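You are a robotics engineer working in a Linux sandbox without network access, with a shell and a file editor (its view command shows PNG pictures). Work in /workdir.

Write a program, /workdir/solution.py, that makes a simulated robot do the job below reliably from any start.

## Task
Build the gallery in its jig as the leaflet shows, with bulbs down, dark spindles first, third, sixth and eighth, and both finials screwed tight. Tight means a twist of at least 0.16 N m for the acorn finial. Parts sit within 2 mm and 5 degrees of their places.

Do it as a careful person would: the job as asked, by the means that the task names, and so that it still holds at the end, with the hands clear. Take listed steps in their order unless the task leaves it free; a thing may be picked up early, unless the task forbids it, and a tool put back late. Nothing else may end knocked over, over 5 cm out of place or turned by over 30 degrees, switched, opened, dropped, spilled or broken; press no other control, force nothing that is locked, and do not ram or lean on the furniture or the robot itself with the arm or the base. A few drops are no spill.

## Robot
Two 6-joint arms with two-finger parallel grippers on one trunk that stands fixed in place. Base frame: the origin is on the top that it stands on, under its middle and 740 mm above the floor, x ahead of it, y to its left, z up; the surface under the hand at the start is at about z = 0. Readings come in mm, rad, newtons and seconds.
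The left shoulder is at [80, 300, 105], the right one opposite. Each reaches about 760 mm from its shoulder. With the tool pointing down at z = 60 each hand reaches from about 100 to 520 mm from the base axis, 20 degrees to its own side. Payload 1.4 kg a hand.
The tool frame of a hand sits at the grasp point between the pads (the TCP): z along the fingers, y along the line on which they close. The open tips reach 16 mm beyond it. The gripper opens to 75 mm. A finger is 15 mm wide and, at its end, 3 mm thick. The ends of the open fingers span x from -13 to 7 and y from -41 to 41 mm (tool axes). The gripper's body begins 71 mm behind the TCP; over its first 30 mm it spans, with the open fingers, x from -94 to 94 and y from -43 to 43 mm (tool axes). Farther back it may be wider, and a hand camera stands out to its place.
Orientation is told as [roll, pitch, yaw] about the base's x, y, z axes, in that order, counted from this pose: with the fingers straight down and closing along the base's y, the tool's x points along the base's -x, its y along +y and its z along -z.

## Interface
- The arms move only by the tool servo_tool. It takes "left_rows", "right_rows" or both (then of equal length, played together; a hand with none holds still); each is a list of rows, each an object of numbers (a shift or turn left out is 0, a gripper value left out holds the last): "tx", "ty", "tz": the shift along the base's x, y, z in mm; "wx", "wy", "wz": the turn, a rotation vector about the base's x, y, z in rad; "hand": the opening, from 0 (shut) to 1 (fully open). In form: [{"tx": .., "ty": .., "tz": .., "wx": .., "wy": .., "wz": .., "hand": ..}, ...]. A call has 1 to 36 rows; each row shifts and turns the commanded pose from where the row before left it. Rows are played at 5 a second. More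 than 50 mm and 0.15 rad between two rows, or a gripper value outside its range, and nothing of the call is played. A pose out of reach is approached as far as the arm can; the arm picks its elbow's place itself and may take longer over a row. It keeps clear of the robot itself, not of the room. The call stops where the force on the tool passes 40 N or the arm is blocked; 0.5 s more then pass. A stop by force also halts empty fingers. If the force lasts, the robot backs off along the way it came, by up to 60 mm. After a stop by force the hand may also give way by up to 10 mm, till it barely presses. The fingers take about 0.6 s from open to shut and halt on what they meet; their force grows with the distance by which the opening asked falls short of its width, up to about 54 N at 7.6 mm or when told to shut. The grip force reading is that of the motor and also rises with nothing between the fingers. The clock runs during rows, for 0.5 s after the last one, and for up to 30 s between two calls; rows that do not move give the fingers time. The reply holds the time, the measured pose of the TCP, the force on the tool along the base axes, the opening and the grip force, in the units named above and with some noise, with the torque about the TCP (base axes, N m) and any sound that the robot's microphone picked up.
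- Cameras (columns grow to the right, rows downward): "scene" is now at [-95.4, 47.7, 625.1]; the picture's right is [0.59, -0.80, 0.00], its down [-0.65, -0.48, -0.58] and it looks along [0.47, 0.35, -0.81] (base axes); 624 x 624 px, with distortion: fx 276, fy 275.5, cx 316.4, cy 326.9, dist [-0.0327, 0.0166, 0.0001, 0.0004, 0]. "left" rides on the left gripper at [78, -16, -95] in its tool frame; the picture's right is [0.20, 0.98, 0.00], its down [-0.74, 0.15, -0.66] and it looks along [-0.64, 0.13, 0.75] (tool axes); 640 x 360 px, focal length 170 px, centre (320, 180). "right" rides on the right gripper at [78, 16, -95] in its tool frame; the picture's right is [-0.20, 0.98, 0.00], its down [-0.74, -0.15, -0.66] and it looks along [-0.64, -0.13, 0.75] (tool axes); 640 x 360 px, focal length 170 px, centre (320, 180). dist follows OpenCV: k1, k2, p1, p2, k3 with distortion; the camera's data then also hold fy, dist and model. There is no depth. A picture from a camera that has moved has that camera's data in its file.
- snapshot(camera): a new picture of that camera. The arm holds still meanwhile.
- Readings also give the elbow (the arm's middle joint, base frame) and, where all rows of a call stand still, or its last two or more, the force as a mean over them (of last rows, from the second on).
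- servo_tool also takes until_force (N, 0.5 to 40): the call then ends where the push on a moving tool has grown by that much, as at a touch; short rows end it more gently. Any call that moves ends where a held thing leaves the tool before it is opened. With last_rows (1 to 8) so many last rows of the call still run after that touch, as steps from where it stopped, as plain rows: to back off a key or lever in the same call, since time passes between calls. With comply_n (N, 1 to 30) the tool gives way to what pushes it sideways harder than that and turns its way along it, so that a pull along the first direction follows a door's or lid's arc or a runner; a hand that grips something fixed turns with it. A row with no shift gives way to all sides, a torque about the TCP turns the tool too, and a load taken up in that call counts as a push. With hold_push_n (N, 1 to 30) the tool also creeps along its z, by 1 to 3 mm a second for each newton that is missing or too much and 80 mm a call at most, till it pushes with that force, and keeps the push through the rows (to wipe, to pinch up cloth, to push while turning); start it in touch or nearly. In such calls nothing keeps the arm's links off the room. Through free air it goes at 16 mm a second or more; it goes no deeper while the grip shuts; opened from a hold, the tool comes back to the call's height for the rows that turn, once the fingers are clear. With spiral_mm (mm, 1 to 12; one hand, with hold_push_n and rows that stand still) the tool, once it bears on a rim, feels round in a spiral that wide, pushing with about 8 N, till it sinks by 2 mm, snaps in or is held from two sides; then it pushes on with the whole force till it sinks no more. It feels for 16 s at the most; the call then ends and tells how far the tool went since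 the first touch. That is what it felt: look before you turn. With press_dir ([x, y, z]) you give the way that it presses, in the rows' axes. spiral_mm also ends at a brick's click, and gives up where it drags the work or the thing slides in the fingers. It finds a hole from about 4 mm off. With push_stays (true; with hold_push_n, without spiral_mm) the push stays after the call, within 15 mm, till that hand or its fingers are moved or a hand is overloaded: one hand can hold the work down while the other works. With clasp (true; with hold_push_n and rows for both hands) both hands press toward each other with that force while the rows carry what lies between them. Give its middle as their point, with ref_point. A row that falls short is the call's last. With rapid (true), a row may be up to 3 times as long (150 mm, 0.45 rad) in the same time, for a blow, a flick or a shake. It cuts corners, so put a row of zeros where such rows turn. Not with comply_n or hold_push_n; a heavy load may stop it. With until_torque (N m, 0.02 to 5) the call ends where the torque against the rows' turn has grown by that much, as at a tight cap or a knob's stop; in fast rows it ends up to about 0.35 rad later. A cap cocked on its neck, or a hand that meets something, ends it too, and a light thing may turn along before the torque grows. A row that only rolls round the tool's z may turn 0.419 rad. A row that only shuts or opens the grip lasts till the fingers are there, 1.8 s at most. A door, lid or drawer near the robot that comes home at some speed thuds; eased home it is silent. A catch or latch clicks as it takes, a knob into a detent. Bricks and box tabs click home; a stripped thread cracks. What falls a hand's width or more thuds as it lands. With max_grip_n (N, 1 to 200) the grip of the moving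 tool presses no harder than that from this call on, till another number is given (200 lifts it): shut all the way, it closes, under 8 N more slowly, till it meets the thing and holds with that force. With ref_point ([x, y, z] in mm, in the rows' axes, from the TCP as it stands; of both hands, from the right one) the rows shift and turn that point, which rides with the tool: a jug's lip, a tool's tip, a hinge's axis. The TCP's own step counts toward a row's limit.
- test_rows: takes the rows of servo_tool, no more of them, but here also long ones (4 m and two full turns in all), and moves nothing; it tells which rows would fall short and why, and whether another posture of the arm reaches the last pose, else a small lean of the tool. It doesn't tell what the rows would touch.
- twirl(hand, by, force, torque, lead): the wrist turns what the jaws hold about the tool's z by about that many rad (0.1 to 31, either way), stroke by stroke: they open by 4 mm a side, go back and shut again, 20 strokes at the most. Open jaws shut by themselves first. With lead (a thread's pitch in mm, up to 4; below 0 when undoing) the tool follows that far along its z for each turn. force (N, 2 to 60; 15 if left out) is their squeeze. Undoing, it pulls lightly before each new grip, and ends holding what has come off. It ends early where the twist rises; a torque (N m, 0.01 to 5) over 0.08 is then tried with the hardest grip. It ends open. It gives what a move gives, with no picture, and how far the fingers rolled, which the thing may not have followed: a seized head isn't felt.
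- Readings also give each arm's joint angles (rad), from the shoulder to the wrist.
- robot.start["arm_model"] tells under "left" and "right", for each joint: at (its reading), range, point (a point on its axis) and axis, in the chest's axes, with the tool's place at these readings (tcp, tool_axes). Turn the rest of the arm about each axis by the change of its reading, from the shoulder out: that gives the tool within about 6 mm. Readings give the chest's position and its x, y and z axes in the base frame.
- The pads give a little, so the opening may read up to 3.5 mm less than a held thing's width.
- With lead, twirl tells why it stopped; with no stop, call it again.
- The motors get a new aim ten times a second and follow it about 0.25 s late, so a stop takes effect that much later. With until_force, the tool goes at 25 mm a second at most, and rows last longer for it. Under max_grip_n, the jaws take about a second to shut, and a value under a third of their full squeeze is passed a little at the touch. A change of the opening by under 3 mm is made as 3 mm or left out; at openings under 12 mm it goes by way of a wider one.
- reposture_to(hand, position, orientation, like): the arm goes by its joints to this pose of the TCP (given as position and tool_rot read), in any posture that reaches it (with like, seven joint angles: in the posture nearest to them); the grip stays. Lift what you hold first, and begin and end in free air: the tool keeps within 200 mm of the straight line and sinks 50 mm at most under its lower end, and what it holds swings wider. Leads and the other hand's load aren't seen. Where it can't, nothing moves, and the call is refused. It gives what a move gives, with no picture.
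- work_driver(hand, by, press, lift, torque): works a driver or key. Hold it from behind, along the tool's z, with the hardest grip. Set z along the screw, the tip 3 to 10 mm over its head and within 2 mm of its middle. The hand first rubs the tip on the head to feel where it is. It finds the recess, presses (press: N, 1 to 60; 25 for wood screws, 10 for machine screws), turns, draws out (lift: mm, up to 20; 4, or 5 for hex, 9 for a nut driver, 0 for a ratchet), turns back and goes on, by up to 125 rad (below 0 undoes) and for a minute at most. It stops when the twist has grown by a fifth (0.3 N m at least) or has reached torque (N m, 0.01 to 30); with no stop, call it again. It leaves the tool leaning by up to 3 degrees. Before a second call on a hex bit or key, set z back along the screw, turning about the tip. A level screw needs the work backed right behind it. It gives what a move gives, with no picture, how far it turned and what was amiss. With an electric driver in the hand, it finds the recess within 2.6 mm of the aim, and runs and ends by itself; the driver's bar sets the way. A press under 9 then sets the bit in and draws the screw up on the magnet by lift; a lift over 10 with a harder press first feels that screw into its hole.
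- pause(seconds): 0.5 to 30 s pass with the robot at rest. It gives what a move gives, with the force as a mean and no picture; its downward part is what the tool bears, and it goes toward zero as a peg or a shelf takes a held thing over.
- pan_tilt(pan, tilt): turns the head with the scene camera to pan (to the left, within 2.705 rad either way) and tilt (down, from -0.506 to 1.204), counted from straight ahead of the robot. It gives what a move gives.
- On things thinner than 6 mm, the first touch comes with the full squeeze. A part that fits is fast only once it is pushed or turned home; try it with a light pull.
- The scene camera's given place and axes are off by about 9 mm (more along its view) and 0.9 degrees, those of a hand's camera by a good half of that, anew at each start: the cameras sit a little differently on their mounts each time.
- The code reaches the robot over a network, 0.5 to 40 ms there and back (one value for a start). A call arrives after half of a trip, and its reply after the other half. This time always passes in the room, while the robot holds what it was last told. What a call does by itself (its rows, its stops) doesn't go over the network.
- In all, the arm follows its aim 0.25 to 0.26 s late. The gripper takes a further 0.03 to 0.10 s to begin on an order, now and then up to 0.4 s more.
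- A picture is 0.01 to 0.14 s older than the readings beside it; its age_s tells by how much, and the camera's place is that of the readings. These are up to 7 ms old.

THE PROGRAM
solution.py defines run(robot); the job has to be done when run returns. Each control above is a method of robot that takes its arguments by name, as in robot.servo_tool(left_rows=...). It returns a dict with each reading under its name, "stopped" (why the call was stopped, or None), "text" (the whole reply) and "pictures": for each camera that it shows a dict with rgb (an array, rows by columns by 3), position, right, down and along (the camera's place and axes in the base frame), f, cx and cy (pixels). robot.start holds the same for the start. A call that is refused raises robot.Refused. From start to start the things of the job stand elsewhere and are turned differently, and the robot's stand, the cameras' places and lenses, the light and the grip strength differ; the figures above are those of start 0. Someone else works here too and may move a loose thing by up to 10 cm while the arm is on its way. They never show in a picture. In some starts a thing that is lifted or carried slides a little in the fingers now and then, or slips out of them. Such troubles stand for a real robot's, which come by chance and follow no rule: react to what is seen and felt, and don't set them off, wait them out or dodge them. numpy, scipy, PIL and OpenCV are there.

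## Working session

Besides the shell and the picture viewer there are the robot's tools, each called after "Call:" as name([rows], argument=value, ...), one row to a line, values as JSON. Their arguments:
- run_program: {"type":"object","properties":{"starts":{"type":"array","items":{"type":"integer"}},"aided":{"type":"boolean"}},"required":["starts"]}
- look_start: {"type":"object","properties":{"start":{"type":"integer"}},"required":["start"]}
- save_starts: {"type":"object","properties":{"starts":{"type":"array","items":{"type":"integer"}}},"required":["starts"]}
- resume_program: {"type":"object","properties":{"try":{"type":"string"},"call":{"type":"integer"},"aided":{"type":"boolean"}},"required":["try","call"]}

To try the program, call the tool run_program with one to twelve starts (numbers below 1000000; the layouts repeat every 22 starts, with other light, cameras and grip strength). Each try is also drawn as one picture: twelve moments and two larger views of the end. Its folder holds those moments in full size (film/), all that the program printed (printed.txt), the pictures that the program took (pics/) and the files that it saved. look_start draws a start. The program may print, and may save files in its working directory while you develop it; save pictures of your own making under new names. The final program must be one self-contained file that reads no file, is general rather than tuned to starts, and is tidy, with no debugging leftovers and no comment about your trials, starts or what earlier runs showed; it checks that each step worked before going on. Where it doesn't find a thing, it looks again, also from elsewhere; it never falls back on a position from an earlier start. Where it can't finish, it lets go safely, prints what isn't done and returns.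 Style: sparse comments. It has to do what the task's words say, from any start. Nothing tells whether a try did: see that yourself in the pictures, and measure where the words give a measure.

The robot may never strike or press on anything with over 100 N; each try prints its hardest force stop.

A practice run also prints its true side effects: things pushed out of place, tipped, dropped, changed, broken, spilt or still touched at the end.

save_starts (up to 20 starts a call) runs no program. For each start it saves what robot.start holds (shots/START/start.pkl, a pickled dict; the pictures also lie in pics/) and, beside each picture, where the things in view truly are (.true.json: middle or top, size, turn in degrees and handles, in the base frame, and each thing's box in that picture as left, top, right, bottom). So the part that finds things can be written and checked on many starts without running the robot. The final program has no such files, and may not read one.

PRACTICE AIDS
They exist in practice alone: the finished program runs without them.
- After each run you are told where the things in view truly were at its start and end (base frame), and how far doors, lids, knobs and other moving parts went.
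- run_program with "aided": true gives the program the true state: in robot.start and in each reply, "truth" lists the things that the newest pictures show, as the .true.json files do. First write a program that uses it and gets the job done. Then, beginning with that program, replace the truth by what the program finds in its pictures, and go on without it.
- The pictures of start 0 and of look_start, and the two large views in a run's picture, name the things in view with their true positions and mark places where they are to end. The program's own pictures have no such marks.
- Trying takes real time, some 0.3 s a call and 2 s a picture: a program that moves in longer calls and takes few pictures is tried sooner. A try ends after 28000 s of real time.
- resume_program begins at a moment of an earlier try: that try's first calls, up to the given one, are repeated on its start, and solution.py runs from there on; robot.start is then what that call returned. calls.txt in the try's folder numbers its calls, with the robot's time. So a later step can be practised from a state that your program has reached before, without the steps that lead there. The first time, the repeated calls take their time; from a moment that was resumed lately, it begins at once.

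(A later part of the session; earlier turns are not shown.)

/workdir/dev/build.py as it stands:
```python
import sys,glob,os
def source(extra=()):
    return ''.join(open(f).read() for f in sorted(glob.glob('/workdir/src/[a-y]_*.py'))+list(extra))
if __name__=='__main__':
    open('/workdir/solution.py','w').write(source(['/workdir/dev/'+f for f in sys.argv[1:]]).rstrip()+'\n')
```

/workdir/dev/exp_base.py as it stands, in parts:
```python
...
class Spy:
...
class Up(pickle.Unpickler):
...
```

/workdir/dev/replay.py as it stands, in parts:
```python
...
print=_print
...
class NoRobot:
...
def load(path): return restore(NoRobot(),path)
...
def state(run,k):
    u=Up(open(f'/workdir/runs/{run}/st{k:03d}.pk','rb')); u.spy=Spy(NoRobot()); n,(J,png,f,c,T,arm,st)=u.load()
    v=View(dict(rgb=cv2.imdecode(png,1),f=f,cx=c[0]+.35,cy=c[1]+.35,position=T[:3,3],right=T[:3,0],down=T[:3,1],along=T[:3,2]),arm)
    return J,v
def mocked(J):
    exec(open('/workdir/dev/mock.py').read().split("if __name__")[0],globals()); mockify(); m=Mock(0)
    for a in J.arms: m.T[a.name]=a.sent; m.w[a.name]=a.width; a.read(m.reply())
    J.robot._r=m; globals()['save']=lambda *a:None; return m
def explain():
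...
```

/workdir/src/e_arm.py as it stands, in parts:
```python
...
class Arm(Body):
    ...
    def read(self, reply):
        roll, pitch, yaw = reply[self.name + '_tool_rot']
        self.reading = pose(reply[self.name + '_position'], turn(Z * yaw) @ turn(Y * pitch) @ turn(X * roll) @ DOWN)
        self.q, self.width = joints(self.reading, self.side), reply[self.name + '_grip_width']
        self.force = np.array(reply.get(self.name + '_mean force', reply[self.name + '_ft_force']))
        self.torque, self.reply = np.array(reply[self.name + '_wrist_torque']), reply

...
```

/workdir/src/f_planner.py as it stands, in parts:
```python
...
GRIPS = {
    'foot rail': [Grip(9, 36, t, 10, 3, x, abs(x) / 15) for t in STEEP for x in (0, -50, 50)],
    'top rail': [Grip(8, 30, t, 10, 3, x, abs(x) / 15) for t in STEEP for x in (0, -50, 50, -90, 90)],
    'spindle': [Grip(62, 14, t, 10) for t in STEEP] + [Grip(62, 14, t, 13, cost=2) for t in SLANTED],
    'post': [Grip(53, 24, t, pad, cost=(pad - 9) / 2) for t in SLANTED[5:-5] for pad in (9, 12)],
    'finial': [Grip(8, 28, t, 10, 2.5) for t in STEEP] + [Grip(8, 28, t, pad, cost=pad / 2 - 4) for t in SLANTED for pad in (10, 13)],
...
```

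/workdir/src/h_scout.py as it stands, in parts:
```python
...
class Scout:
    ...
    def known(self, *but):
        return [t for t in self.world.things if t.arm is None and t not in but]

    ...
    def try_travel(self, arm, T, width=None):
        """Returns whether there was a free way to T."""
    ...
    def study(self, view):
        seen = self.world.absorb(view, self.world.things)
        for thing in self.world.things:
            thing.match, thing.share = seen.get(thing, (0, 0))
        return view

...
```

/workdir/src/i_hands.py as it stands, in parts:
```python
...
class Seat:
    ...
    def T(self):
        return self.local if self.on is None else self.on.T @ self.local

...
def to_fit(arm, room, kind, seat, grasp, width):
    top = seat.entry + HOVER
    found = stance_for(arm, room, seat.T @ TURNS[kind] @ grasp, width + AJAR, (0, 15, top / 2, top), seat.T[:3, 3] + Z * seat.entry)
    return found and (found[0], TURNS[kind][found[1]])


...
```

Call:
run_program(starts=[56,57,58,59,62,63,64,65])

```text
start 56: the program ran to its end; ended at 1266 s after 912 calls; force stops 0; side effects: none; picture: runs/034_start56/film.png
truly, at the start (base frame, mm): gallery jig middle [332.0, 115.0, 18.0], turned 165.0 degrees; gallery foot rail middle [318.0, 340.0, 62.0], turned -2.0 degrees; gallery top rail middle [321.0, 415.0, 17.0], turned -2.0 degrees; end post middle [249.0, 571.0, 39.0], turned 53.0 degrees; end post middle [330.0, 553.0, 39.0], turned 100.0 degrees; dark spindle middle [232.0, -139.0, 51.0], turned -90.0 degrees; dark spindle middle [287.0, -139.0, 51.0], turned -90.0 degrees; dark spindle middle [342.0, -139.0, 51.0], turned -90.0 degrees; dark spindle middle [397.0, -140.0, 51.0], turned -90.0 degrees; pale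 spindle middle [232.0, -214.0, 51.0], turned -90.0 degrees; pale spindle middle [287.0, -214.0, 51.0], turned -90.0 degrees; pale spindle middle [342.0, -214.0, 51.0], turned -90.0 degrees; pale spindle middle [397.0, -215.0, 51.0], turned -90.0 degrees; acorn finial middle [401.0, 538.0, 25.0], turned -28.0 degrees; acorn finial middle [484.0, 482.0, 25.0], turned 90.0 degrees; right gallery parts board middle [332.0, -214.0, 11.0], turned -90.0 degrees
truly, at the end (base frame, mm): gallery jig middle [332.0, 115.0, 18.0], turned 165.0 degrees; gallery foot rail middle [332.0, 115.0, 79.0], turned -15.0 degrees; gallery top rail middle [333.0, 115.0, 114.0], turned -15.0 degrees; end post middle [455.0, 82.0, 76.0], turned -37.0 degrees; end post middle [210.0, 148.0, 76.0], turned 21.0 degrees; dark spindle middle [427.0, 89.0, 76.0], turned -45.0 degrees; dark spindle middle [373.0, 104.0, 76.0], turned -61.0 degrees; dark spindle middle [292.0, 126.0, 76.0], turned -75.0 degrees; dark spindle middle [238.0, 141.0, 76.0], turned -150.0 degrees; pale spindle middle [400.0, 96.0, 76.0], turned -44.0 degrees; pale spindle middle [346.0, 111.0, 76.0], turned -75.0 degrees; pale spindle middle [319.0, 119.0, 76.0], turned -74.0 degrees; pale spindle middle [265.0, 133.0, 76.0], turned -91.0 degrees; acorn finial middle [455.0, 82.0, 138.0], turned 119.0 degrees; acorn finial middle [210.0, 148.0, 138.0], turned -125.0 degrees; left gallery parts board middle [321.0, 435.0, 5.0], turned -92.0 degrees
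done 14 t 1266.4

start 57: the program ran to its end; ended at 1083 s after 727 calls; force stops 0; side effects: none; picture: runs/034_start57/film.png
truly, at the start (base frame, mm): gallery jig middle [335.0, 330.0, 18.0], turned -90.0 degrees; gallery foot rail middle [335.0, 550.0, 62.0], turned 0.0 degrees; gallery top rail middle [384.0, 638.0, 17.0], turned 177.0 degrees; end post middle [245.0, 750.0, 39.0], turned 179.0 degrees; end post middle [347.0, 697.0, 39.0], turned -173.0 degrees; dark spindle middle [235.0, 90.0, 51.0], turned -90.0 degrees; dark spindle middle [290.0, 90.0, 51.0], turned -90.0 degrees; dark spindle middle [345.0, 90.0, 51.0], turned -90.0 degrees; dark spindle middle [400.0, 90.0, 51.0], turned -90.0 degrees; pale spindle middle [235.0, 15.0, 51.0], turned -90.0 degrees; pale spindle middle [290.0, 15.0, 51.0], turned -90.0 degrees; pale spindle middle [345.0, 15.0, 51.0], turned -90.0 degrees; pale spindle middle [400.0, 15.0, 51.0], turned -90.0 degrees; acorn finial middle [439.0, 734.0, 25.0], turned 87.0 degrees; acorn finial middle [490.0, 764.0, 25.0], turned 111.0 degrees; gallery leaflet middle [625.0, 330.0, 133.0], turned -90.0 degrees
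truly, at the end (base frame, mm): gallery jig middle [335.0, 330.0, 18.0], turned -90.0 degrees; gallery foot rail middle [335.0, 330.0, 79.0], turned 90.0 degrees; gallery top rail middle [335.0, 330.0, 114.0], turned -90.0 degrees; end post middle [334.0, 204.0, 76.0], turned 51.0 degrees; end post middle [335.0, 457.0, 76.0], turned 172.0 degrees; dark spindle middle [335.0, 428.0, 76.0], turned -75.0 degrees; dark spindle middle [335.0, 372.0, 76.0], turned -46.0 degrees; dark spindle middle [335.0, 288.0, 76.0], turned -60.0 degrees; dark spindle middle [335.0, 232.0, 76.0], turned -60.0 degrees; pale spindle middle [335.0, 400.0, 76.0], turned -30.0 degrees; pale spindle middle [335.0, 344.0, 76.0], turned -45.0 degrees; pale spindle middle [335.0, 316.0, 76.0], turned -46.0 degrees; pale spindle middle [335.0, 260.0, 76.0], turned -45.0 degrees; acorn finial middle [335.0, 457.0, 138.0], turned -74.0 degrees; acorn finial middle [335.0, 203.0, 138.0], turned -98.0 degrees; left gallery parts board middle [335.0, 645.0, 5.0], turned -90.0 degrees
truly, parts that move: vice jaw slides from 0 (shut) to 80 (open) mm: -0 at the start, -0 to -0 on the way, -0 at the end; vice screw bar turns from 0 (shut) to 200 (open) degrees: -0 at the start, -0 to -0 on the way, -0 at the end
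done 14 t 1083.3

start 58: the program ran to its end; ended at 1197 s after 820 calls; force stops 0; side effects: none; picture: runs/034_start58/film.png
truly, at the start (base frame, mm): gallery jig middle [335.0, 330.0, 18.0], turned -90.0 degrees; gallery foot rail middle [335.0, 550.0, 62.0], turned 0.0 degrees; gallery top rail middle [335.0, 625.0, 17.0], turned 0.0 degrees; end post middle [174.0, 711.0, 39.0], turned 82.0 degrees; end post middle [491.0, 787.0, 39.0], turned -168.0 degrees; dark spindle middle [235.0, 90.0, 51.0], turned -90.0 degrees; dark spindle middle [290.0, 90.0, 51.0], turned -90.0 degrees; dark spindle middle [345.0, 90.0, 51.0], turned -90.0 degrees; dark spindle middle [400.0, 90.0, 51.0], turned -90.0 degrees; pale spindle middle [235.0, 15.0, 51.0], turned -90.0 degrees; pale spindle middle [290.0, 15.0, 51.0], turned -90.0 degrees; pale spindle middle [345.0, 15.0, 51.0], turned -90.0 degrees; pale spindle middle [400.0, 15.0, 51.0], turned -90.0 degrees; acorn finial middle [396.0, 764.0, 25.0], turned 38.0 degrees; acorn finial middle [490.0, 724.0, 25.0], turned 14.0 degrees; gallery leaflet middle [630.0, 370.0, 133.0], turned -89.0 degrees
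truly, at the end (base frame, mm): gallery jig middle [335.0, 330.0, 18.0], turned -90.0 degrees; gallery foot rail middle [335.0, 330.0, 79.0], turned 90.0 degrees; gallery top rail middle [335.0, 330.0, 114.0], turned 90.0 degrees; end post middle [336.0, 458.0, 76.0], turned 68.0 degrees; end post middle [335.0, 203.0, 76.0], turned 70.0 degrees; dark spindle middle [335.0, 428.0, 76.0], turned 46.0 degrees; dark spindle middle [335.0, 372.0, 76.0], turned -32.0 degrees; dark spindle middle [335.0, 288.0, 76.0], turned -61.0 degrees; dark spindle middle [335.0, 232.0, 76.0], turned -60.0 degrees; pale spindle middle [335.0, 400.0, 76.0], turned -16.0 degrees; pale spindle middle [335.0, 344.0, 76.0], turned -46.0 degrees; pale spindle middle [335.0, 316.0, 76.0], turned -47.0 degrees; pale spindle middle [335.0, 260.0, 76.0], turned -60.0 degrees; acorn finial middle [335.0, 457.0, 138.0], turned -134.0 degrees; acorn finial middle [335.0, 203.0, 138.0], turned 172.0 degrees; left gallery parts board middle [335.0, 645.0, 5.0], turned -90.0 degrees
truly, parts that move: vice jaw slides from 0 (shut) to 80 (open) mm: -0 at the start, -0 to -0 on the way, -0 at the end; vice screw bar turns from 0 (shut) to 200 (open) degrees: -0 at the start, -0 to -0 on the way, -0 at the end
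done 14 t 1197.2

start 59: the program ran to its end; ended at 1394 s after 1037 calls; force stops 0; side effects: none; picture: runs/034_start59/film.png
truly, at the start (base frame, mm): gallery jig middle [235.0, 330.0, 18.0], turned -90.0 degrees; gallery foot rail middle [235.0, 550.0, 62.0], turned 0.0 degrees; gallery top rail middle [235.0, 625.0, 17.0], turned 0.0 degrees; end post middle [108.0, 757.0, 39.0], turned -57.0 degrees; end post middle [255.0, 779.0, 39.0], turned 115.0 degrees; dark spindle middle [135.0, 90.0, 51.0], turned -90.0 degrees; dark spindle middle [190.0, 90.0, 51.0], turned -90.0 degrees; dark spindle middle [245.0, 90.0, 51.0], turned -90.0 degrees; dark spindle middle [300.0, 90.0, 51.0], turned -90.0 degrees; pale spindle middle [135.0, 15.0, 51.0], turned -90.0 degrees; pale spindle middle [190.0, 15.0, 51.0], turned -90.0 degrees; pale spindle middle [245.0, 15.0, 51.0], turned -90.0 degrees; pale spindle middle [300.0, 15.0, 51.0], turned -90.0 degrees; acorn finial middle [321.0, 753.0, 25.0], turned 107.0 degrees; acorn finial middle [351.0, 672.0, 25.0], turned -36.0 degrees; gallery leaflet middle [522.0, 406.0, 133.0], turned -93.0 degrees
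truly, at the end (base frame, mm): gallery jig middle [235.0, 330.0, 18.0], turned -90.0 degrees; gallery foot rail middle [235.0, 330.0, 79.0], turned 90.0 degrees; gallery top rail middle [235.0, 330.0, 114.0], turned 90.0 degrees; end post middle [236.0, 457.0, 76.0], turned -61.0 degrees; end post middle [235.0, 203.0, 76.0], turned -6.0 degrees; dark spindle middle [235.0, 428.0, 76.0], turned 58.0 degrees; dark spindle middle [235.0, 372.0, 76.0], turned -18.0 degrees; dark spindle middle [235.0, 288.0, 76.0], turned -44.0 degrees; dark spindle middle [235.0, 232.0, 76.0], turned -33.0 degrees; pale spindle middle [235.0, 400.0, 76.0], turned 61.0 degrees; pale spindle middle [235.0, 344.0, 76.0], turned -52.0 degrees; pale spindle middle [235.0, 316.0, 76.0], turned -31.0 degrees; pale spindle middle [235.0, 260.0, 76.0], turned -49.0 degrees; acorn finial middle [235.0, 203.0, 138.0], turned -122.0 degrees; acorn finial middle [235.0, 457.0, 138.0], turned 171.0 degrees; left gallery parts board middle [235.0, 645.0, 5.0], turned -90.0 degrees
truly, parts that move: vice jaw slides from 0 (shut) to 80 (open) mm: -0 at the start, -0 to -0 on the way, -0 at the end
done 14 t 1394.2

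start 62: the program ran to its end; ended at 561 s after 276 calls; force stops 0; side effects: none; picture: runs/034_start62/film.png
truly, at the start (base frame, mm): gallery jig middle [235.0, 330.0, 18.0], turned -90.0 degrees; gallery foot rail middle [235.0, 550.0, 62.0], turned 0.0 degrees; gallery top rail middle [282.0, 747.0, 17.0], turned -91.0 degrees; end post middle [117.0, 659.0, 39.0], turned 43.0 degrees; end post middle [432.0, 603.0, 11.0], turned 84.0 degrees; dark spindle middle [130.0, 75.0, 51.0], turned -87.0 degrees; dark spindle middle [185.0, 78.0, 51.0], turned -87.0 degrees; dark spindle middle [240.0, 81.0, 51.0], turned -87.0 degrees; dark spindle middle [295.0, 84.0, 51.0], turned -87.0 degrees; pale spindle middle [134.0, 0.0, 51.0], turned -87.0 degrees; pale spindle middle [189.0, 3.0, 51.0], turned -87.0 degrees; pale spindle middle [244.0, 6.0, 51.0], turned -87.0 degrees; pale spindle middle [299.0, 9.0, 51.0], turned -87.0 degrees; acorn finial middle [370.0, 713.0, 25.0], turned 120.0 degrees; acorn finial middle [359.0, 771.0, 25.0], turned 45.0 degrees; gallery leaflet middle [522.0, 330.0, 133.0], turned -90.0 degrees
truly, at the end (base frame, mm): gallery jig middle [235.0, 330.0, 18.0], turned -90.0 degrees; gallery foot rail middle [235.0, 330.0, 79.0], turned 90.0 degrees; gallery top rail middle [282.0, 747.0, 17.0], turned -90.0 degrees; end post middle [117.0, 659.0, 39.0], turned 43.0 degrees; end post middle [432.0, 603.0, 11.0], turned 84.0 degrees; dark spindle middle [235.0, 372.0, 76.0], turned 45.0 degrees; dark spindle middle [233.0, 140.0, 26.0], turned 1.0 degrees; dark spindle middle [295.0, 84.0, 51.0], turned -87.0 degrees; pale spindle middle [235.0, 344.0, 76.0], turned -15.0 degrees; pale spindle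 middle [235.0, 316.0, 76.0], turned -30.0 degrees; pale spindle middle [299.0, 9.0, 51.0], turned -87.0 degrees; left gallery parts board middle [235.0, 645.0, 5.0], turned -90.0 degrees; gallery leaflet middle [522.0, 330.0, 133.0], turned -90.0 degrees; vice jaw middle [33.0, -530.0, 210.0], slid to -0.0 (shut 0.0, open 80.0)
truly, parts that move: vice jaw slides from 0 (shut) to 80 (open) mm: -0 at the start, -0 to -0 on the way, -0 at the end
FAILED there is no free way for the arm
done 6 t 561.0

start 63: the program ran to its end; ended at 1215 s after 867 calls; force stops 0; side effects: none; picture: runs/034_start63/film.png
truly, at the start (base frame, mm): gallery jig middle [235.0, 330.0, 18.0], turned -90.0 degrees; gallery foot rail middle [235.0, 550.0, 62.0], turned 0.0 degrees; gallery top rail middle [235.0, 625.0, 17.0], turned 0.0 degrees; end post middle [139.0, 788.0, 39.0], turned -108.0 degrees; end post middle [478.0, 666.0, 30.0], turned -27.0 degrees; dark spindle middle [135.0, 90.0, 51.0], turned -90.0 degrees; dark spindle middle [190.0, 90.0, 51.0], turned -90.0 degrees; dark spindle middle [245.0, 90.0, 51.0], turned -90.0 degrees; dark spindle middle [300.0, 90.0, 51.0], turned -90.0 degrees; pale spindle middle [135.0, 15.0, 51.0], turned -90.0 degrees; pale spindle middle [190.0, 15.0, 51.0], turned -90.0 degrees; pale spindle middle [245.0, 15.0, 51.0], turned -90.0 degrees; pale spindle middle [300.0, 15.0, 51.0], turned -90.0 degrees; acorn finial middle [352.0, 691.0, 25.0], turned -177.0 degrees; acorn finial middle [381.0, 745.0, 25.0], turned 27.0 degrees; gallery leaflet middle [517.0, 387.0, 133.0], turned -91.0 degrees
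truly, at the end (base frame, mm): gallery jig middle [235.0, 330.0, 18.0], turned -90.0 degrees; gallery foot rail middle [235.0, 330.0, 79.0], turned 90.0 degrees; gallery top rail middle [235.0, 330.0, 114.0], turned 90.0 degrees; end post middle [235.0, 456.0, 76.0], turned -117.0 degrees; end post middle [235.0, 203.0, 76.0], turned -128.0 degrees; dark spindle middle [235.0, 428.0, 76.0], turned 75.0 degrees; dark spindle middle [235.0, 371.0, 76.0], turned -15.0 degrees; dark spindle middle [235.0, 288.0, 76.0], turned -45.0 degrees; dark spindle middle [235.0, 232.0, 76.0], turned -45.0 degrees; pale spindle middle [235.0, 400.0, 76.0], turned 74.0 degrees; pale spindle middle [235.0, 344.0, 76.0], turned -30.0 degrees; pale spindle middle [235.0, 316.0, 76.0], turned -30.0 degrees; pale spindle middle [235.0, 260.0, 76.0], turned -46.0 degrees; acorn finial middle [235.0, 457.0, 138.0], turned 29.0 degrees; acorn finial middle [235.0, 203.0, 138.0], turned 158.0 degrees; left gallery parts board middle [235.0, 645.0, 5.0], turned -90.0 degrees
truly, parts that move: vice jaw slides from 0 (shut) to 80 (open) mm: -0 at the start, -0 to -0 on the way, -0 at the end
done 14 t 1215.3

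start 64: the program ran to its end; ended at 1243 s after 874 calls; force stops 0; side effects: none; picture: runs/034_start64/film.png
truly, at the start (base frame, mm): gallery jig middle [235.0, 330.0, 18.0], turned -90.0 degrees; gallery foot rail middle [235.0, 550.0, 62.0], turned 0.0 degrees; gallery top rail middle [235.0, 625.0, 17.0], turned 0.0 degrees; end post middle [24.0, 743.0, 30.0], turned -114.0 degrees; end post middle [271.0, 775.0, 39.0], turned 160.0 degrees; dark spindle middle [130.0, 79.0, 51.0], turned -88.0 degrees; dark spindle middle [185.0, 81.0, 51.0], turned -88.0 degrees; dark spindle middle [240.0, 82.0, 51.0], turned -88.0 degrees; dark spindle middle [295.0, 84.0, 51.0], turned -88.0 degrees; pale spindle middle [132.0, 4.0, 51.0], turned -88.0 degrees; pale spindle middle [187.0, 6.0, 51.0], turned -88.0 degrees; pale spindle middle [242.0, 7.0, 51.0], turned -88.0 degrees; pale spindle middle [297.0, 9.0, 51.0], turned -88.0 degrees; acorn finial middle [391.0, 812.0, 14.0], turned 0.0 degrees; acorn finial middle [392.0, 724.0, 25.0], turned -143.0 degrees; gallery leaflet middle [524.0, 251.0, 133.0], turned -91.0 degrees
truly, at the end (base frame, mm): gallery jig middle [235.0, 330.0, 18.0], turned -90.0 degrees; gallery foot rail middle [235.0, 330.0, 79.0], turned 90.0 degrees; gallery top rail middle [235.0, 330.0, 114.0], turned 90.0 degrees; end post middle [236.0, 457.0, 76.0], turned -141.0 degrees; end post middle [235.0, 203.0, 76.0], turned 37.0 degrees; dark spindle middle [235.0, 428.0, 76.0], turned 76.0 degrees; dark spindle middle [235.0, 372.0, 76.0], turned -31.0 degrees; dark spindle middle [235.0, 288.0, 76.0], turned -30.0 degrees; dark spindle middle [235.0, 232.0, 76.0], turned -60.0 degrees; pale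 spindle middle [235.0, 400.0, 76.0], turned 75.0 degrees; pale spindle middle [235.0, 344.0, 76.0], turned -15.0 degrees; pale spindle middle [235.0, 316.0, 76.0], turned -30.0 degrees; pale spindle middle [235.0, 260.0, 76.0], turned -75.0 degrees; acorn finial middle [235.0, 203.0, 138.0], turned 148.0 degrees; acorn finial middle [235.0, 457.0, 138.0], turned 49.0 degrees; left gallery parts board middle [235.0, 645.0, 5.0], turned -90.0 degrees
truly, parts that move: vice jaw slides from 0 (shut) to 80 (open) mm: -0 at the start, -0 to -0 on the way, -0 at the end
done 14 t 1243.2

start 65: the program ran to its end; ended at 214 s after 66 calls; force stops 0; side effects: none; picture: runs/034_start65/film.png
truly, at the start (base frame, mm): gallery jig middle [335.0, 330.0, 18.0], turned -90.0 degrees; gallery foot rail middle [335.0, 550.0, 62.0], turned 0.0 degrees; gallery top rail middle [335.0, 625.0, 17.0], turned 0.0 degrees; end post middle [203.0, 697.0, 39.0], turned 126.0 degrees; end post middle [355.0, 776.0, 39.0], turned 34.0 degrees; dark spindle middle [234.0, 89.0, 51.0], turned -91.0 degrees; dark spindle middle [289.0, 88.0, 51.0], turned -91.0 degrees; dark spindle middle [344.0, 88.0, 51.0], turned -91.0 degrees; dark spindle middle [399.0, 87.0, 51.0], turned -91.0 degrees; pale spindle middle [234.0, 14.0, 51.0], turned -91.0 degrees; pale spindle middle [289.0, 13.0, 51.0], turned -91.0 degrees; pale spindle middle [344.0, 13.0, 51.0], turned -91.0 degrees; pale spindle middle [399.0, 12.0, 51.0], turned -91.0 degrees; acorn finial middle [411.0, 686.0, 25.0], turned -107.0 degrees; acorn finial middle [452.0, 782.0, 25.0], turned -101.0 degrees; gallery leaflet middle [625.0, 342.0, 133.0], turned -88.0 degrees
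truly, at the end (base frame, mm): gallery jig middle [335.0, 330.0, 18.0], turned -90.0 degrees; gallery foot rail middle [335.0, 550.0, 62.0], turned 0.0 degrees; gallery top rail middle [335.0, 625.0, 17.0], turned 0.0 degrees; end post middle [355.0, 776.0, 39.0], turned 35.0 degrees; dark spindle middle [234.0, 89.0, 51.0], turned -91.0 degrees; dark spindle middle [289.0, 88.0, 51.0], turned -91.0 degrees; dark spindle middle [344.0, 88.0, 51.0], turned -91.0 degrees; dark spindle middle [399.0, 87.0, 51.0], turned -91.0 degrees; pale spindle middle [234.0, 14.0, 51.0], turned -91.0 degrees; pale spindle middle [289.0, 13.0, 51.0], turned -91.0 degrees; pale spindle middle [344.0, 13.0, 51.0], turned -91.0 degrees; pale spindle middle [399.0, 12.0, 51.0], turned -91.0 degrees; acorn finial middle [411.0, 686.0, 25.0], turned -107.0 degrees; acorn finial middle [452.0, 782.0, 25.0], turned -101.0 degrees; left gallery parts board middle [335.0, 645.0, 5.0], turned -90.0 degrees
FAILED the foot rail is held badly
done 0 t 214.4
```

```bash
cd /workdir; python dev/brief.py 034 | cut -c1-900
```

```text
== 034_start56
 survey  call 56 t 208 fo t10 p6 l6 m97; sp t30 p5 l5 m95; sp t40 p7 l6 m87; sp t30 p4 l5 m95; sp t40 p4 l5 m95; sp t40 p4 l5 m90; sp t30 p6 l6 m84; sp t50 p4 l5 m95; sp t40 p6 l6 m95; po t30 p30 l5 m83; po t20 p18 l6 m72; INSPECT n11 max 0.9 1.6 to t20 p7 l5 m68;
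 fi t30 p3 l5 m87; left tilt 20 span 1.95
  ! Trying again: the gallery has shifted.
 left tilt 20 span 1.95
  ! Trying again: the gallery has shifted.
 left tilt 20 span 1.95 tw 0.11 0.13 0.35 0.39
 fi t20 p12 l12 m84; left tilt 0 span 4.20 tw 0.25 0.27 0.33 0.45 INSPECT n14 max 0.8 2.1
== 034_start57
 survey  call 52 t 180 fo t10 p6 l7 m93; sp t0 p4 l5 m91; sp t10 p4 l5 m93; sp t10 p4 l5 m96; sp t10 p4 l5 m87; sp t20 p4 l5 m93; sp t10 p4 l5 m96; sp t20 p6 l6 m95; sp t30 p4 l5 m92; po t20 p15 l5 m89; po t20 p20 l7 m80; INSPECT n11 max 0.6 0.8 to t10 p8 l6 LEFT 1.3 m90;
 fi t40 p6 l6 m80; left tilt 0 span 4.20 tw 0.10 0.27 0.35 0.41
 fi t40 p4 l5 m87; left tilt 0 span 4.20 tw 0.29 0.29 0.41 0.39 INSPECT n14 max 0.8 1.0
== 034_start58
 survey  call 53 t 177 fo t10 p4 l6 m95; sp t10 p5 l5 m93; sp t20 p4 l5 m95; sp t20 p4 l5 m95; sp t20 p4 l5 m89; sp t20 p4 l5 m92; sp t20 p4 l5 m96; sp t20 p4 l5 m91; sp t30 p4 l5 m93; po t20 p18 l5 m91; po t50 p18 l5 m81; INSPECT n11 max 0.8 0.6 to t10
  ! VERIFY top rail True 0.81
 p7 l6 m81;
 fi t40
  ! VERIFY finial False 0.03
  ! Trying again: the finial is not where it was.
 fi t20 p3 l5 m97; left tilt 10 span 3.00 tw 0.18 0.33 0.33 0.38
 fi t40 p10 l7 m82; left tilt 10 span 3.00 tw 0.25 0.29 0.33 0.40 INSPECT n14 max 0.8 1.1
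== 034_start59
 survey  call 55 t 196 fo t0 p4 l6 m96; sp t20 p4 l5 m89; sp t20 p4 l5 m85; sp t20 p4 l5 m93; sp t20 p4 l5 m84; sp t20 p4 l5 m91; sp t20 p4 l5 m96; sp t20 p4 l5 m91; sp t30 p4 l5 m93; po t30 p18 l5 m85; po t30 p16 l5 m68; INSPECT n11 max 0.7 0.9 to t10 p8 l5 m89;
 fi t20 p3 l5 m92; left tilt 10 span 2.55 tw 0.12 0.44 0.39 0.29
 fi t30
  ! Trying again: the finial does not go in.
  ! Trying again: the finial does not go in.
 p27 l30 m93;
 fi t20 p3 l5 m91; left tilt 10 span 2.25 tw 0.18 0.26 0.33 0.42 INSPECT n14 max 1.1 1.7
== 034_start62
 survey  call 75 t 281 fo t0 p4 l6 m95; sp t20 p4 l5 m90; sp t10 p4 l5 m93; sp t20 p4 l5 m94; sp t10 p5 l6 m89; sp t10 p4 l5 m93; sp t10
  ! [244] stopped: stopped in row 6 (left hand): the held thing left the tool; the commanded pose is now the measured one
  ! Trying again: the spindle has slipped out of the fingers.
 sp~ t-60 STOP
  ! no way to [219.08  81.98 103.06] [ 0.87  0.05 -0.5 ] q [ 1.59  0.02  2.39  0.81  2.61 -1.39]
  ! Trying again: there is no free way for the arm.
  ! no way to [219.08  81.98 103.06] [ 0.87  0.05 -0.5 ] q [ 1.59  0.02  2.39  0.81  2.61 -1.39]
  ! Trying again: there is no free way for the arm.
  ! Trying again: the spindle is held badly.
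  ! no way to [219.08  81.98 103.06] [ 0.87  0.05 -0.5 ] q [ 1.59  0.02  2.39  0.81  2.61 -1.39]
  ! Trying again: there is no free way for the arm.
  ! Trying again: the spindle is held badly.
  ! no way to [219.08  81.98 103.06] [ 0.87  0.05 -0.5 ] q [ 1.59  0.02  2.39  0.81  2.61 -1.39]
  ! Trying again: there is no free way for the arm.
  ! Trying again: the spindle is held badly.
  ! no way to [219.08  81.98 103.06] [ 0.87  0.05 -0.5 ] q [ 1.59  0.02  2.39  0.81  2.61 -1.39]
  ! Trying again: there is no free way for the arm.
  ! Trying again: the spindle is held badly.
  ! no way to [219.08  81.98 103.06] [ 0.87  0.05 -0.5 ] q [ 1.59  0.02  2.39  0.81  2.61 -1.39]
  ! Traceback (most recent call last):
  ! <run_path>.Trouble: there is no free way for the arm
  ! no way to [219.08  81.98 103.06] [ 0.87  0.05 -0.5 ] q [ 1.59  0.02  2.39  0.81  2.61 -1.39]
  ! no way to [219.08  81.98 103.06] [ 0.87  0.05 -0.5 ] q [ 1.59  0.02  2.39  0.81  2.61 -1.39]
  ! [273] stopped: stopped in row 4 (left hand): the force on the tool changed by as much as was asked; the commanded pose now lies on the row's line, as far along as the tool got

== 034_start63
 survey  call 49 t 170 fo t0 p5 l7 m98; sp t20 p4 l5 m87; sp t10 p4 l5 m82; sp t20 p4 l5 m94; sp t10 p4 l5 m82; sp t10 p4 l5 m86; sp t10 p4 l5 m96; sp t20 p4 l5 m87; sp t30 p4 l5 m90; po t30 p17 l5 m84; po t30 p29 l14 m68; INSPECT n11 max 0.6 1.1 to t0 p7 l5 m75;
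 fi t20 p5 l7 m83; left tilt 0 span 3.60 tw 0.22 0.27 0.33 0.45
 fi t30 p3 l5 m90; left tilt 10 span 2.55 tw 0.34 0.32 0.34 0.41 INSPECT n14 max 1.2 1.2
== 034_start64
 survey  call 48 t 165 fo t10 p6 l6 m92; sp t20 p4 l5 m90; sp t10 p4 l5 m89; sp t10 p4 l5 m95; sp t10 p4 l5 m90; sp t10 p4 l5 m87; sp t10 p4 l5 m93; sp t10 p4 l5 m94; sp t20 p4 l5 m92; po t20 p21 l7 m88; po t30 p18 l5 m74; INSPECT n11 max 0.9 0.6 to t10 p7 l5 m88;
 fi t30 p3 l5 m93; left tilt 0 span 3.00 tw 0.25 0.22 0.32 0.41
 fi~ t130 STOP p2 l5 m00;
 fi~ t50 p5 l5 m84; left tilt 10 span 2.55 tw 0.24 0.26 0.33 0.44 INSPECT n14 max 0.6 0.6
== 034_start65
 survey  call 50 t 176 fo t10
  ! Trying again: the foot rail is held badly.
  ! Trying again: the foot rail is held badly.
  ! Trying again: there is no place to put the foot rail down.
  ! Trying again: the foot rail is held badly.
  ! Trying again: there is no place to put the foot rail down.
  ! Trying again: the foot rail is held badly.
  ! Trying again: there is no place to put the foot rail down.
  ! Trying again: the foot rail is held badly.
  ! Trying again: there is no place to put the foot rail down.
  ! Traceback (most recent call last):
  ! <run_path>.Trouble: the foot rail is held badly
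  ! [63] stopped: stopped in row 4 (left hand): the force on the tool changed by as much as was asked; the commanded pose now lies on the row's line, as far along as the tool got
```

```bash
cd /workdir; d=runs/034_start62; n=$(grep -n "\[244\]" $d/log.txt | head -1 | cut -d: -f1); sed -n "$((n-6)),\$p" $d/log.txt | cut -c1-200 | head -50; ls $d/*.pk | tail -8; sed -n '238,247p' $d/calls.txt | cut -c1-200
```

```text
  look 53 [233] t487 [ 0.1  0.1 -0.1 -0.2 -0.9  1.3] ji94 fo91 to88 po70 fi97 fi92 st97 sp93 sp94 sp95 sp93 sp93 sp95 sp95 sp94 le84 bo96 
LETGO spindle left -1.3 [0.2  0.19 0.01] match 0.93
CHECKPOINT spindle 4 call 233 t 487
PLAN spindle [231.  82.  51.] lean 0 left tilt 10 cost 0.0 z [ 0.1  -0.15 -0.98] yz 0.00 direct 0.2s
  look 54 [237] t492 [ 0.1 -0.1  0.3 -0.1 -0.2  0.4] ji71 fo82 st98 sp79 sp93 sp95 le92 
  look 55 [239] t494 [-0.2  0.   0.2 -0.3 -0.1  0.6] ji73 fo87 st98 sp76 sp88 sp97 le95 
  [244] stopped: stopped in row 6 (left hand): the held thing left the tool; the commanded pose is now the measured one
Trying again: the spindle has slipped out of the fingers.
  look 56 [246] t503 [ 0.8 -0.5 -0.3 -1.   0.8 -1.8] ji91 fo85 st98 sp77 sp85 sp79 le74 
  look 57 [248] t505 [-0.2  0.2  0.2 -1.  -0.7  2.1] ji91 fo88 st96 sp90 sp98 sp88 sp84 sp74 le74 bo100 
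  look 58 [250] t507 [ 0.4  0.2 -0.3 -0.8 -1.7 -1.3] ji92 fo94 to90 po72 fi98 fi97 st92 sp91 sp92 sp92 sp77 sp89 sp91 sp93 le76 bo100 
  look 59 [252] t509 [ 0.2  0.2 -0.1 -1.1 -1.3  0.8] ji88 fo92 to83 po100 po90 fi95 fi93 st95 sp90 sp88 sp79 sp84 sp93 sp91 sp96 le100 bo73 
PICK spindle [229. 138.  17.] axis [ 0.29  0.96 -0.01] lean 90 rating 0.72 70 83 64 77 5.4s
  look 60 [256] t521 [-0.1 -0.2  0.3  1.1 -1.2  1.1] ji100 fo92 st95 sp86 sp90 le68 
  look 61 [259] t524 [ 0.4 -0.1 -0.2 -1.7  0.9 -0.8] ji95 fo93 st96 sp93 sp100 sp94 sp87 sp88 le72 
  look 62 [263] t529 [ 0.2  0.1 -0.  -1.5 -1.3 -2.3] ji75 fo76 to97 po88 fi98 fi86 st94 sp87 sp71 sp86 sp92 sp84 sp77 sp88 le87 bo95 
PICK spindle [226. 142.  26.] axis [0.09 0.93 0.36] lean 69 rating 0.81 82 81 72 85 85 82 89 5.2s
PLAN spindle [226. 142.  26.] lean 69 left tilt -60 cost 3.8 z [-0.23 -0.15 -0.96] yz -0.23 STOP [231.  83.  12.] [-0.  0.  1.] 3.6s
  look 63 [267] t544 [ 0.4 -0.6  0.3 -1.3 -3.8 -0.6] ji99 fo82 st95 sp85 le69 
  look 64 [269] t546 [-0.1  0.1 -0.   0.5 -0.4  1.5] ji98 fo89 st97 sp69 le82 
   no way to [219.08  81.98 103.06] [ 0.87  0.05 -0.5 ] q [ 1.59  0.02  2.39  0.81  2.61 -1.39]
Trying again: there is no free way for the arm.
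   no way to [219.08  81.98 103.06] [ 0.87  0.05 -0.5 ] q [ 1.59  0.02  2.39  0.81  2.61 -1.39]
Trying again: there is no free way for the arm.
Trying again: the spindle is held badly.
   no way to [219.08  81.98 103.06] [ 0.87  0.05 -0.5 ] q [ 1.59  0.02  2.39  0.81  2.61 -1.39]
Trying again: there is no free way for the arm.
Trying again: the spindle is held badly.
   no way to [219.08  81.98 103.06] [ 0.87  0.05 -0.5 ] q [ 1.59  0.02  2.39  0.81  2.61 -1.39]
Trying again: there is no free way for the arm.
Trying again: the spindle is held badly.
   no way to [219.08  81.98 103.06] [ 0.87  0.05 -0.5 ] q [ 1.59  0.02  2.39  0.81  2.61 -1.39]
Trying again: there is no free way for the arm.
Trying again: the spindle is held badly.
   no way to [219.08  81.98 103.06] [ 0.87  0.05 -0.5 ] q [ 1.59  0.02  2.39  0.81  2.61 -1.39]
Traceback (most recent call last):
  File "solution.py", line 2097, in run
    J.build()
    ~~~~~~~^^
  File "solution.py", line 1916, in build
    self.complete(stage)
    ~~~~~~~~~~~~~^^^^^^^
  File "solution.py", line 1898, in complete
    (self.fasten if part.kind == 'finial' else self.install)(part, step.seat)
    ~~~~~~~~~~~~~~~~~~~~~~~~~~~~~~~~~~~~~~~~~~~~~~~~~~~~~~~~^^^^^^^^^^^^^^^^^
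  File "solution.py", line 2042, in g
    f(s,t,seat)
    ~^^^^^^^^^^
  File "solution.py", line 1725, in install
    self.set_down(thing.arm)
runs/034_start62/st057.pk
runs/034_start62/st058.pk
runs/034_start62/st059.pk
runs/034_start62/st060.pk
runs/034_start62/st061.pk
runs/034_start62/st062.pk
runs/034_start62/st063.pk
runs/034_start62/st064.pk
238 493.8 s servo_tool
239 493.8 s snapshot
240 494.8 s servo_tool
241 496.5 s servo_tool
242 497.6 s servo_tool
243 498.8 s servo_tool
244 500.8 s servo_tool
245 502.8 s servo_tool
246 502.8 s snapshot
247 504.6 s servo_tool
```

```bash
cd /workdir; d=runs/034_start65; n=$(grep -n "PLAN foot" $d/log.txt | head -1 | cut -d: -f1); sed -n "$n,\$p" $d/log.txt | cut -c1-200 | head -20
```

```text
PLAN foot rail [338. 550.  62.] lean 0 left tilt 10 cost 0.0 z [ 0.17  0.   -0.98] yz 0.00 direct 0.1s
  look 13 [52] t197 [-0.1 -0.   0.3  0.5  1.4 -0.3] ji95 fo97 to86 po61 po81 fi98 fi95 le79 bo85 
  look 14 [55] t200 [ 0.8 -0.1  0.2 -0.1  0.8 -3.3] ji92 fo95 to77 po77 fi98 fi98 le76 bo84 
  look 15 [57] t202 [-0.8  0.5  0.1 -0.1  1.6  2.6] ji87 fo91 to60 po70 fi99 fi96 le60 bo83 
Trying again: the foot rail is held badly.
Trying again: the foot rail is held badly.
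Trying again: there is no place to put the foot rail down.
Trying again: the foot rail is held badly.
Trying again: there is no place to put the foot rail down.
Trying again: the foot rail is held badly.
Trying again: there is no place to put the foot rail down.
Trying again: the foot rail is held badly.
Trying again: there is no place to put the foot rail down.
Traceback (most recent call last):
  File "solution.py", line 2097, in run
    J.build()
    ~~~~~~~^^
  File "solution.py", line 1916, in build
    self.complete(stage)
    ~~~~~~~~~~~~~^^^^^^^
```

View /workdir/runs/034_start62/film.png

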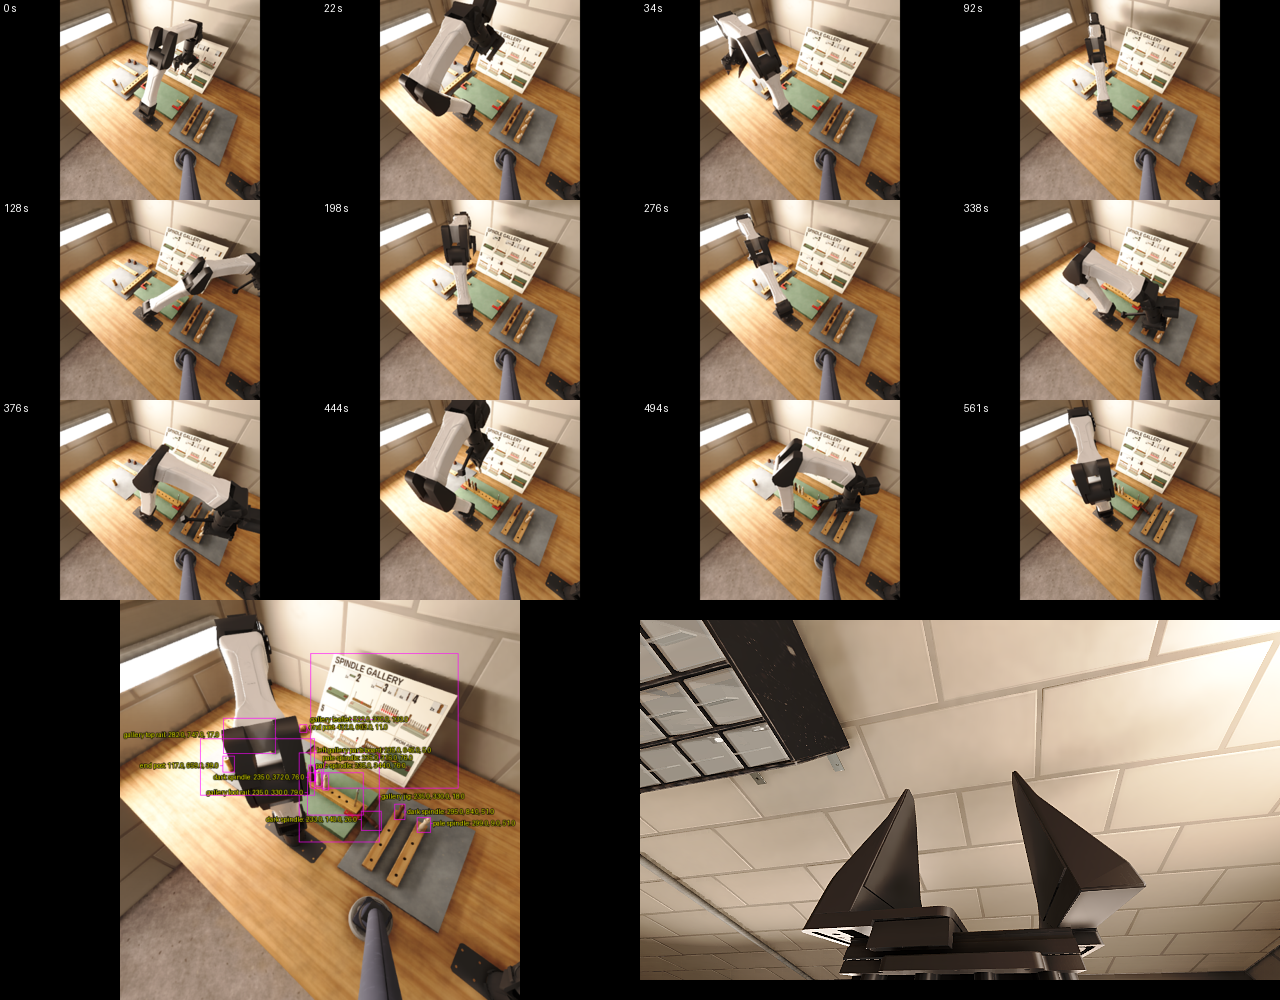

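```bash
cd /workdir; ls runs/034_start62/noway*; cat > /tmp/t6.py <<'E'
exec(open('/workdir/dev/replay.py').read())
u=Up(open(sys.argv[1],'rb')); u.spy=Spy(NoRobot()); n,(J,a,T,w)=u.load()
m=mocked(J); explain()
print('held',a.held.T, a.held.place)
J.try_travel(a,T,w)
E
python /tmp/t6.py $(ls runs/034_start62/noway* | head -1)
cat > /tmp/t7.py <<'E'
exec(open('/workdir/dev/replay.py').read())
J,v=state('034_start65',15); J.study(v); a=J.active; m=mocked(J); t=J.foot; seat=J.steps[0].seat
print(t.T, seat.T)
for g in GRIPS['foot rail']:
    if abs(g.tilt-np.radians(10))<.01 or abs(g.tilt)<.01:
        room=J.room(a,t); print(g.tilt,g.T[:3,3],to_fit(a,room,t.kind,seat,g.T,g.width))
print(J.jig.T); print([(x.kind,x.middle) for x in J.known()])
E
python /tmp/t7.py
```

```text
runs/034_start62/noway272.pk
held [[ -0.5    0.     0.87 -53.02]
 [  0.     1.     0.     0.  ]
 [ -0.87   0.    -0.5   44.07]
 [  0.     0.     0.     1.  ]] [[  0.21   0.97   0.09 221.27]
 [ -0.38  -0.     0.93 105.19]
 [  0.9   -0.23   0.37  31.91]
 [  0.     0.     0.     1.  ]]
start [ 0.64  0.02  2.03  1.17  1.31 -0.89] [229.71 163.72  67.38] [15.8  50.   81.44 11.11]
start [ 0.64  0.    1.95  1.27  1.31 -0.89] [229.5  163.57  92.36] [24.64 50.   82.06 23.37]
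start [ 0.64 -0.01  1.84  1.39  1.31 -0.89] [229.27 163.38 122.36] [29.27 50.   82.67 23.56]
start [ 0.64 -0.04  1.72  1.49  1.31 -0.89] [228.94 163.2  157.11] [35.09 50.   83.03 27.81]
start [ 0.64 -0.18  1.68  1.48  1.31 -0.89] [228.41 163.12 195.84] [50.   50.   89.03 50.  ]
goal [ 1.59  0.02  2.39  0.81  2.61 -1.39] [219.08  81.99 103.05] [ 25.88  -3.75 104.33  13.99]
goal [ 1.59 -0.03  2.33  0.93  2.61 -1.39] [218.72  81.84 128.03] [ 25.55  -3.75 103.01  38.96]
goal [ 1.59 -0.09  2.25  1.06  2.61 -1.39] [218.28  81.63 158.  ] [ 25.14  -3.75 105.03  45.15]
goal [ 1.59 -0.12  2.14  1.21  2.61 -1.39] [217.78  81.34 192.97] [ 24.62  -3.75 109.49  50.  ]
goal [ 1.59 -0.14  1.99  1.37  2.61 -1.39] [217.2   80.98 232.95] [ 24.01  -3.75 115.47  50.  ]
  look 1 [0] t0 [-0.8  0.5  0.1 -0.1  1.6  2.6] ji87 fo91 to60 po70 fi99 fi96 le60 bo83 
[[  1.     0.    -0.   338.66]
 [ -0.     1.    -0.   550.36]
 [  0.     0.     1.     8.69]
 [  0.     0.     0.     1.  ]] [[  0.    -1.     0.   338.09]
 [  1.     0.     0.   329.51]
 [ -0.     0.     1.    26.  ]
 [  0.     0.     0.     1.  ]]
0.0 [ 0.  0. 19.] (np.float64(2.0568695482682826), array([[1., 0., 0., 0.],
       [0., 1., 0., 0.],
       [0., 0., 1., 0.],
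       [0., 0., 0., 1.]]))
0.0 [-50.   0.  19.] (np.float64(2.085664331672241), array([[1., 0., 0., 0.],
       [0., 1., 0., 0.],
       [0., 0., 1., 0.],
       [0., 0., 0., 1.]]))
0.0 [50.  0. 19.] (np.float64(2.0365558302489584), array([[1., 0., 0., 0.],
       [0., 1., 0., 0.],
       [0., 0., 1., 0.],
       [0., 0., 0., 1.]]))
0.17453292519943295 [-1.74  0.   19.8 ] (np.float64(2.114624547630532), array([[1., 0., 0., 0.],
       [0., 1., 0., 0.],
       [0., 0., 1., 0.],
       [0., 0., 0., 1.]]))
0.17453292519943295 [-51.74   0.    19.8 ] (np.float64(2.164032920937032), array([[1., 0., 0., 0.],
       [0., 1., 0., 0.],
       [0., 0., 1., 0.],
       [0., 0., 0., 1.]]))
0.17453292519943295 [48.26  0.   19.8 ] (np.float64(2.07123841960124), array([[1., 0., 0., 0.],
       [0., 1., 0., 0.],
       [0., 0., 1., 0.],
       [0., 0., 0., 1.]]))
[[  0.    -1.     0.   338.07]
 [  1.     0.     0.   329.5 ]
 [ -0.     0.     1.    -0.  ]
 [  0.     0.     0.     1.  ]]
[('jig', array([338.08, 329.51,  17.25])), ('foot rail', array([338.62, 550.26,  61.69])), ('top rail', array([339.14, 624.88,  16.8 ])), ('post', array([207.33, 696.95,  39.3 ])), ('post', array([359.57, 775.88,  39.22])), ('finial', array([415.02, 685.36,  25.5 ])), ('finial', array([456.57, 781.46,  25.14])), ('stand', array([335.52,  12.13,  10.57])), ('spindle', array([235.51,  13.83,  51.22])), ('spindle', array([236.54,  88.48,  50.95])), ('spindle', array([290.58,  13.08,  51.12])), ('spindle', array([291.79,  87.74,  50.83])), ('spindle', array([345.58,  12.35,  51.19])), ('spindle', array([346.8 ,  86.98,  50.78])), ('spindle', array([400.39,  11.68,  51.18])), ('spindle', array([401.7 ,  86.23,  50.84])), ('leaflet', array([600.59, 340.61, 133.12])), ('board', array([338.88, 644.47,   4.55]))]
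```

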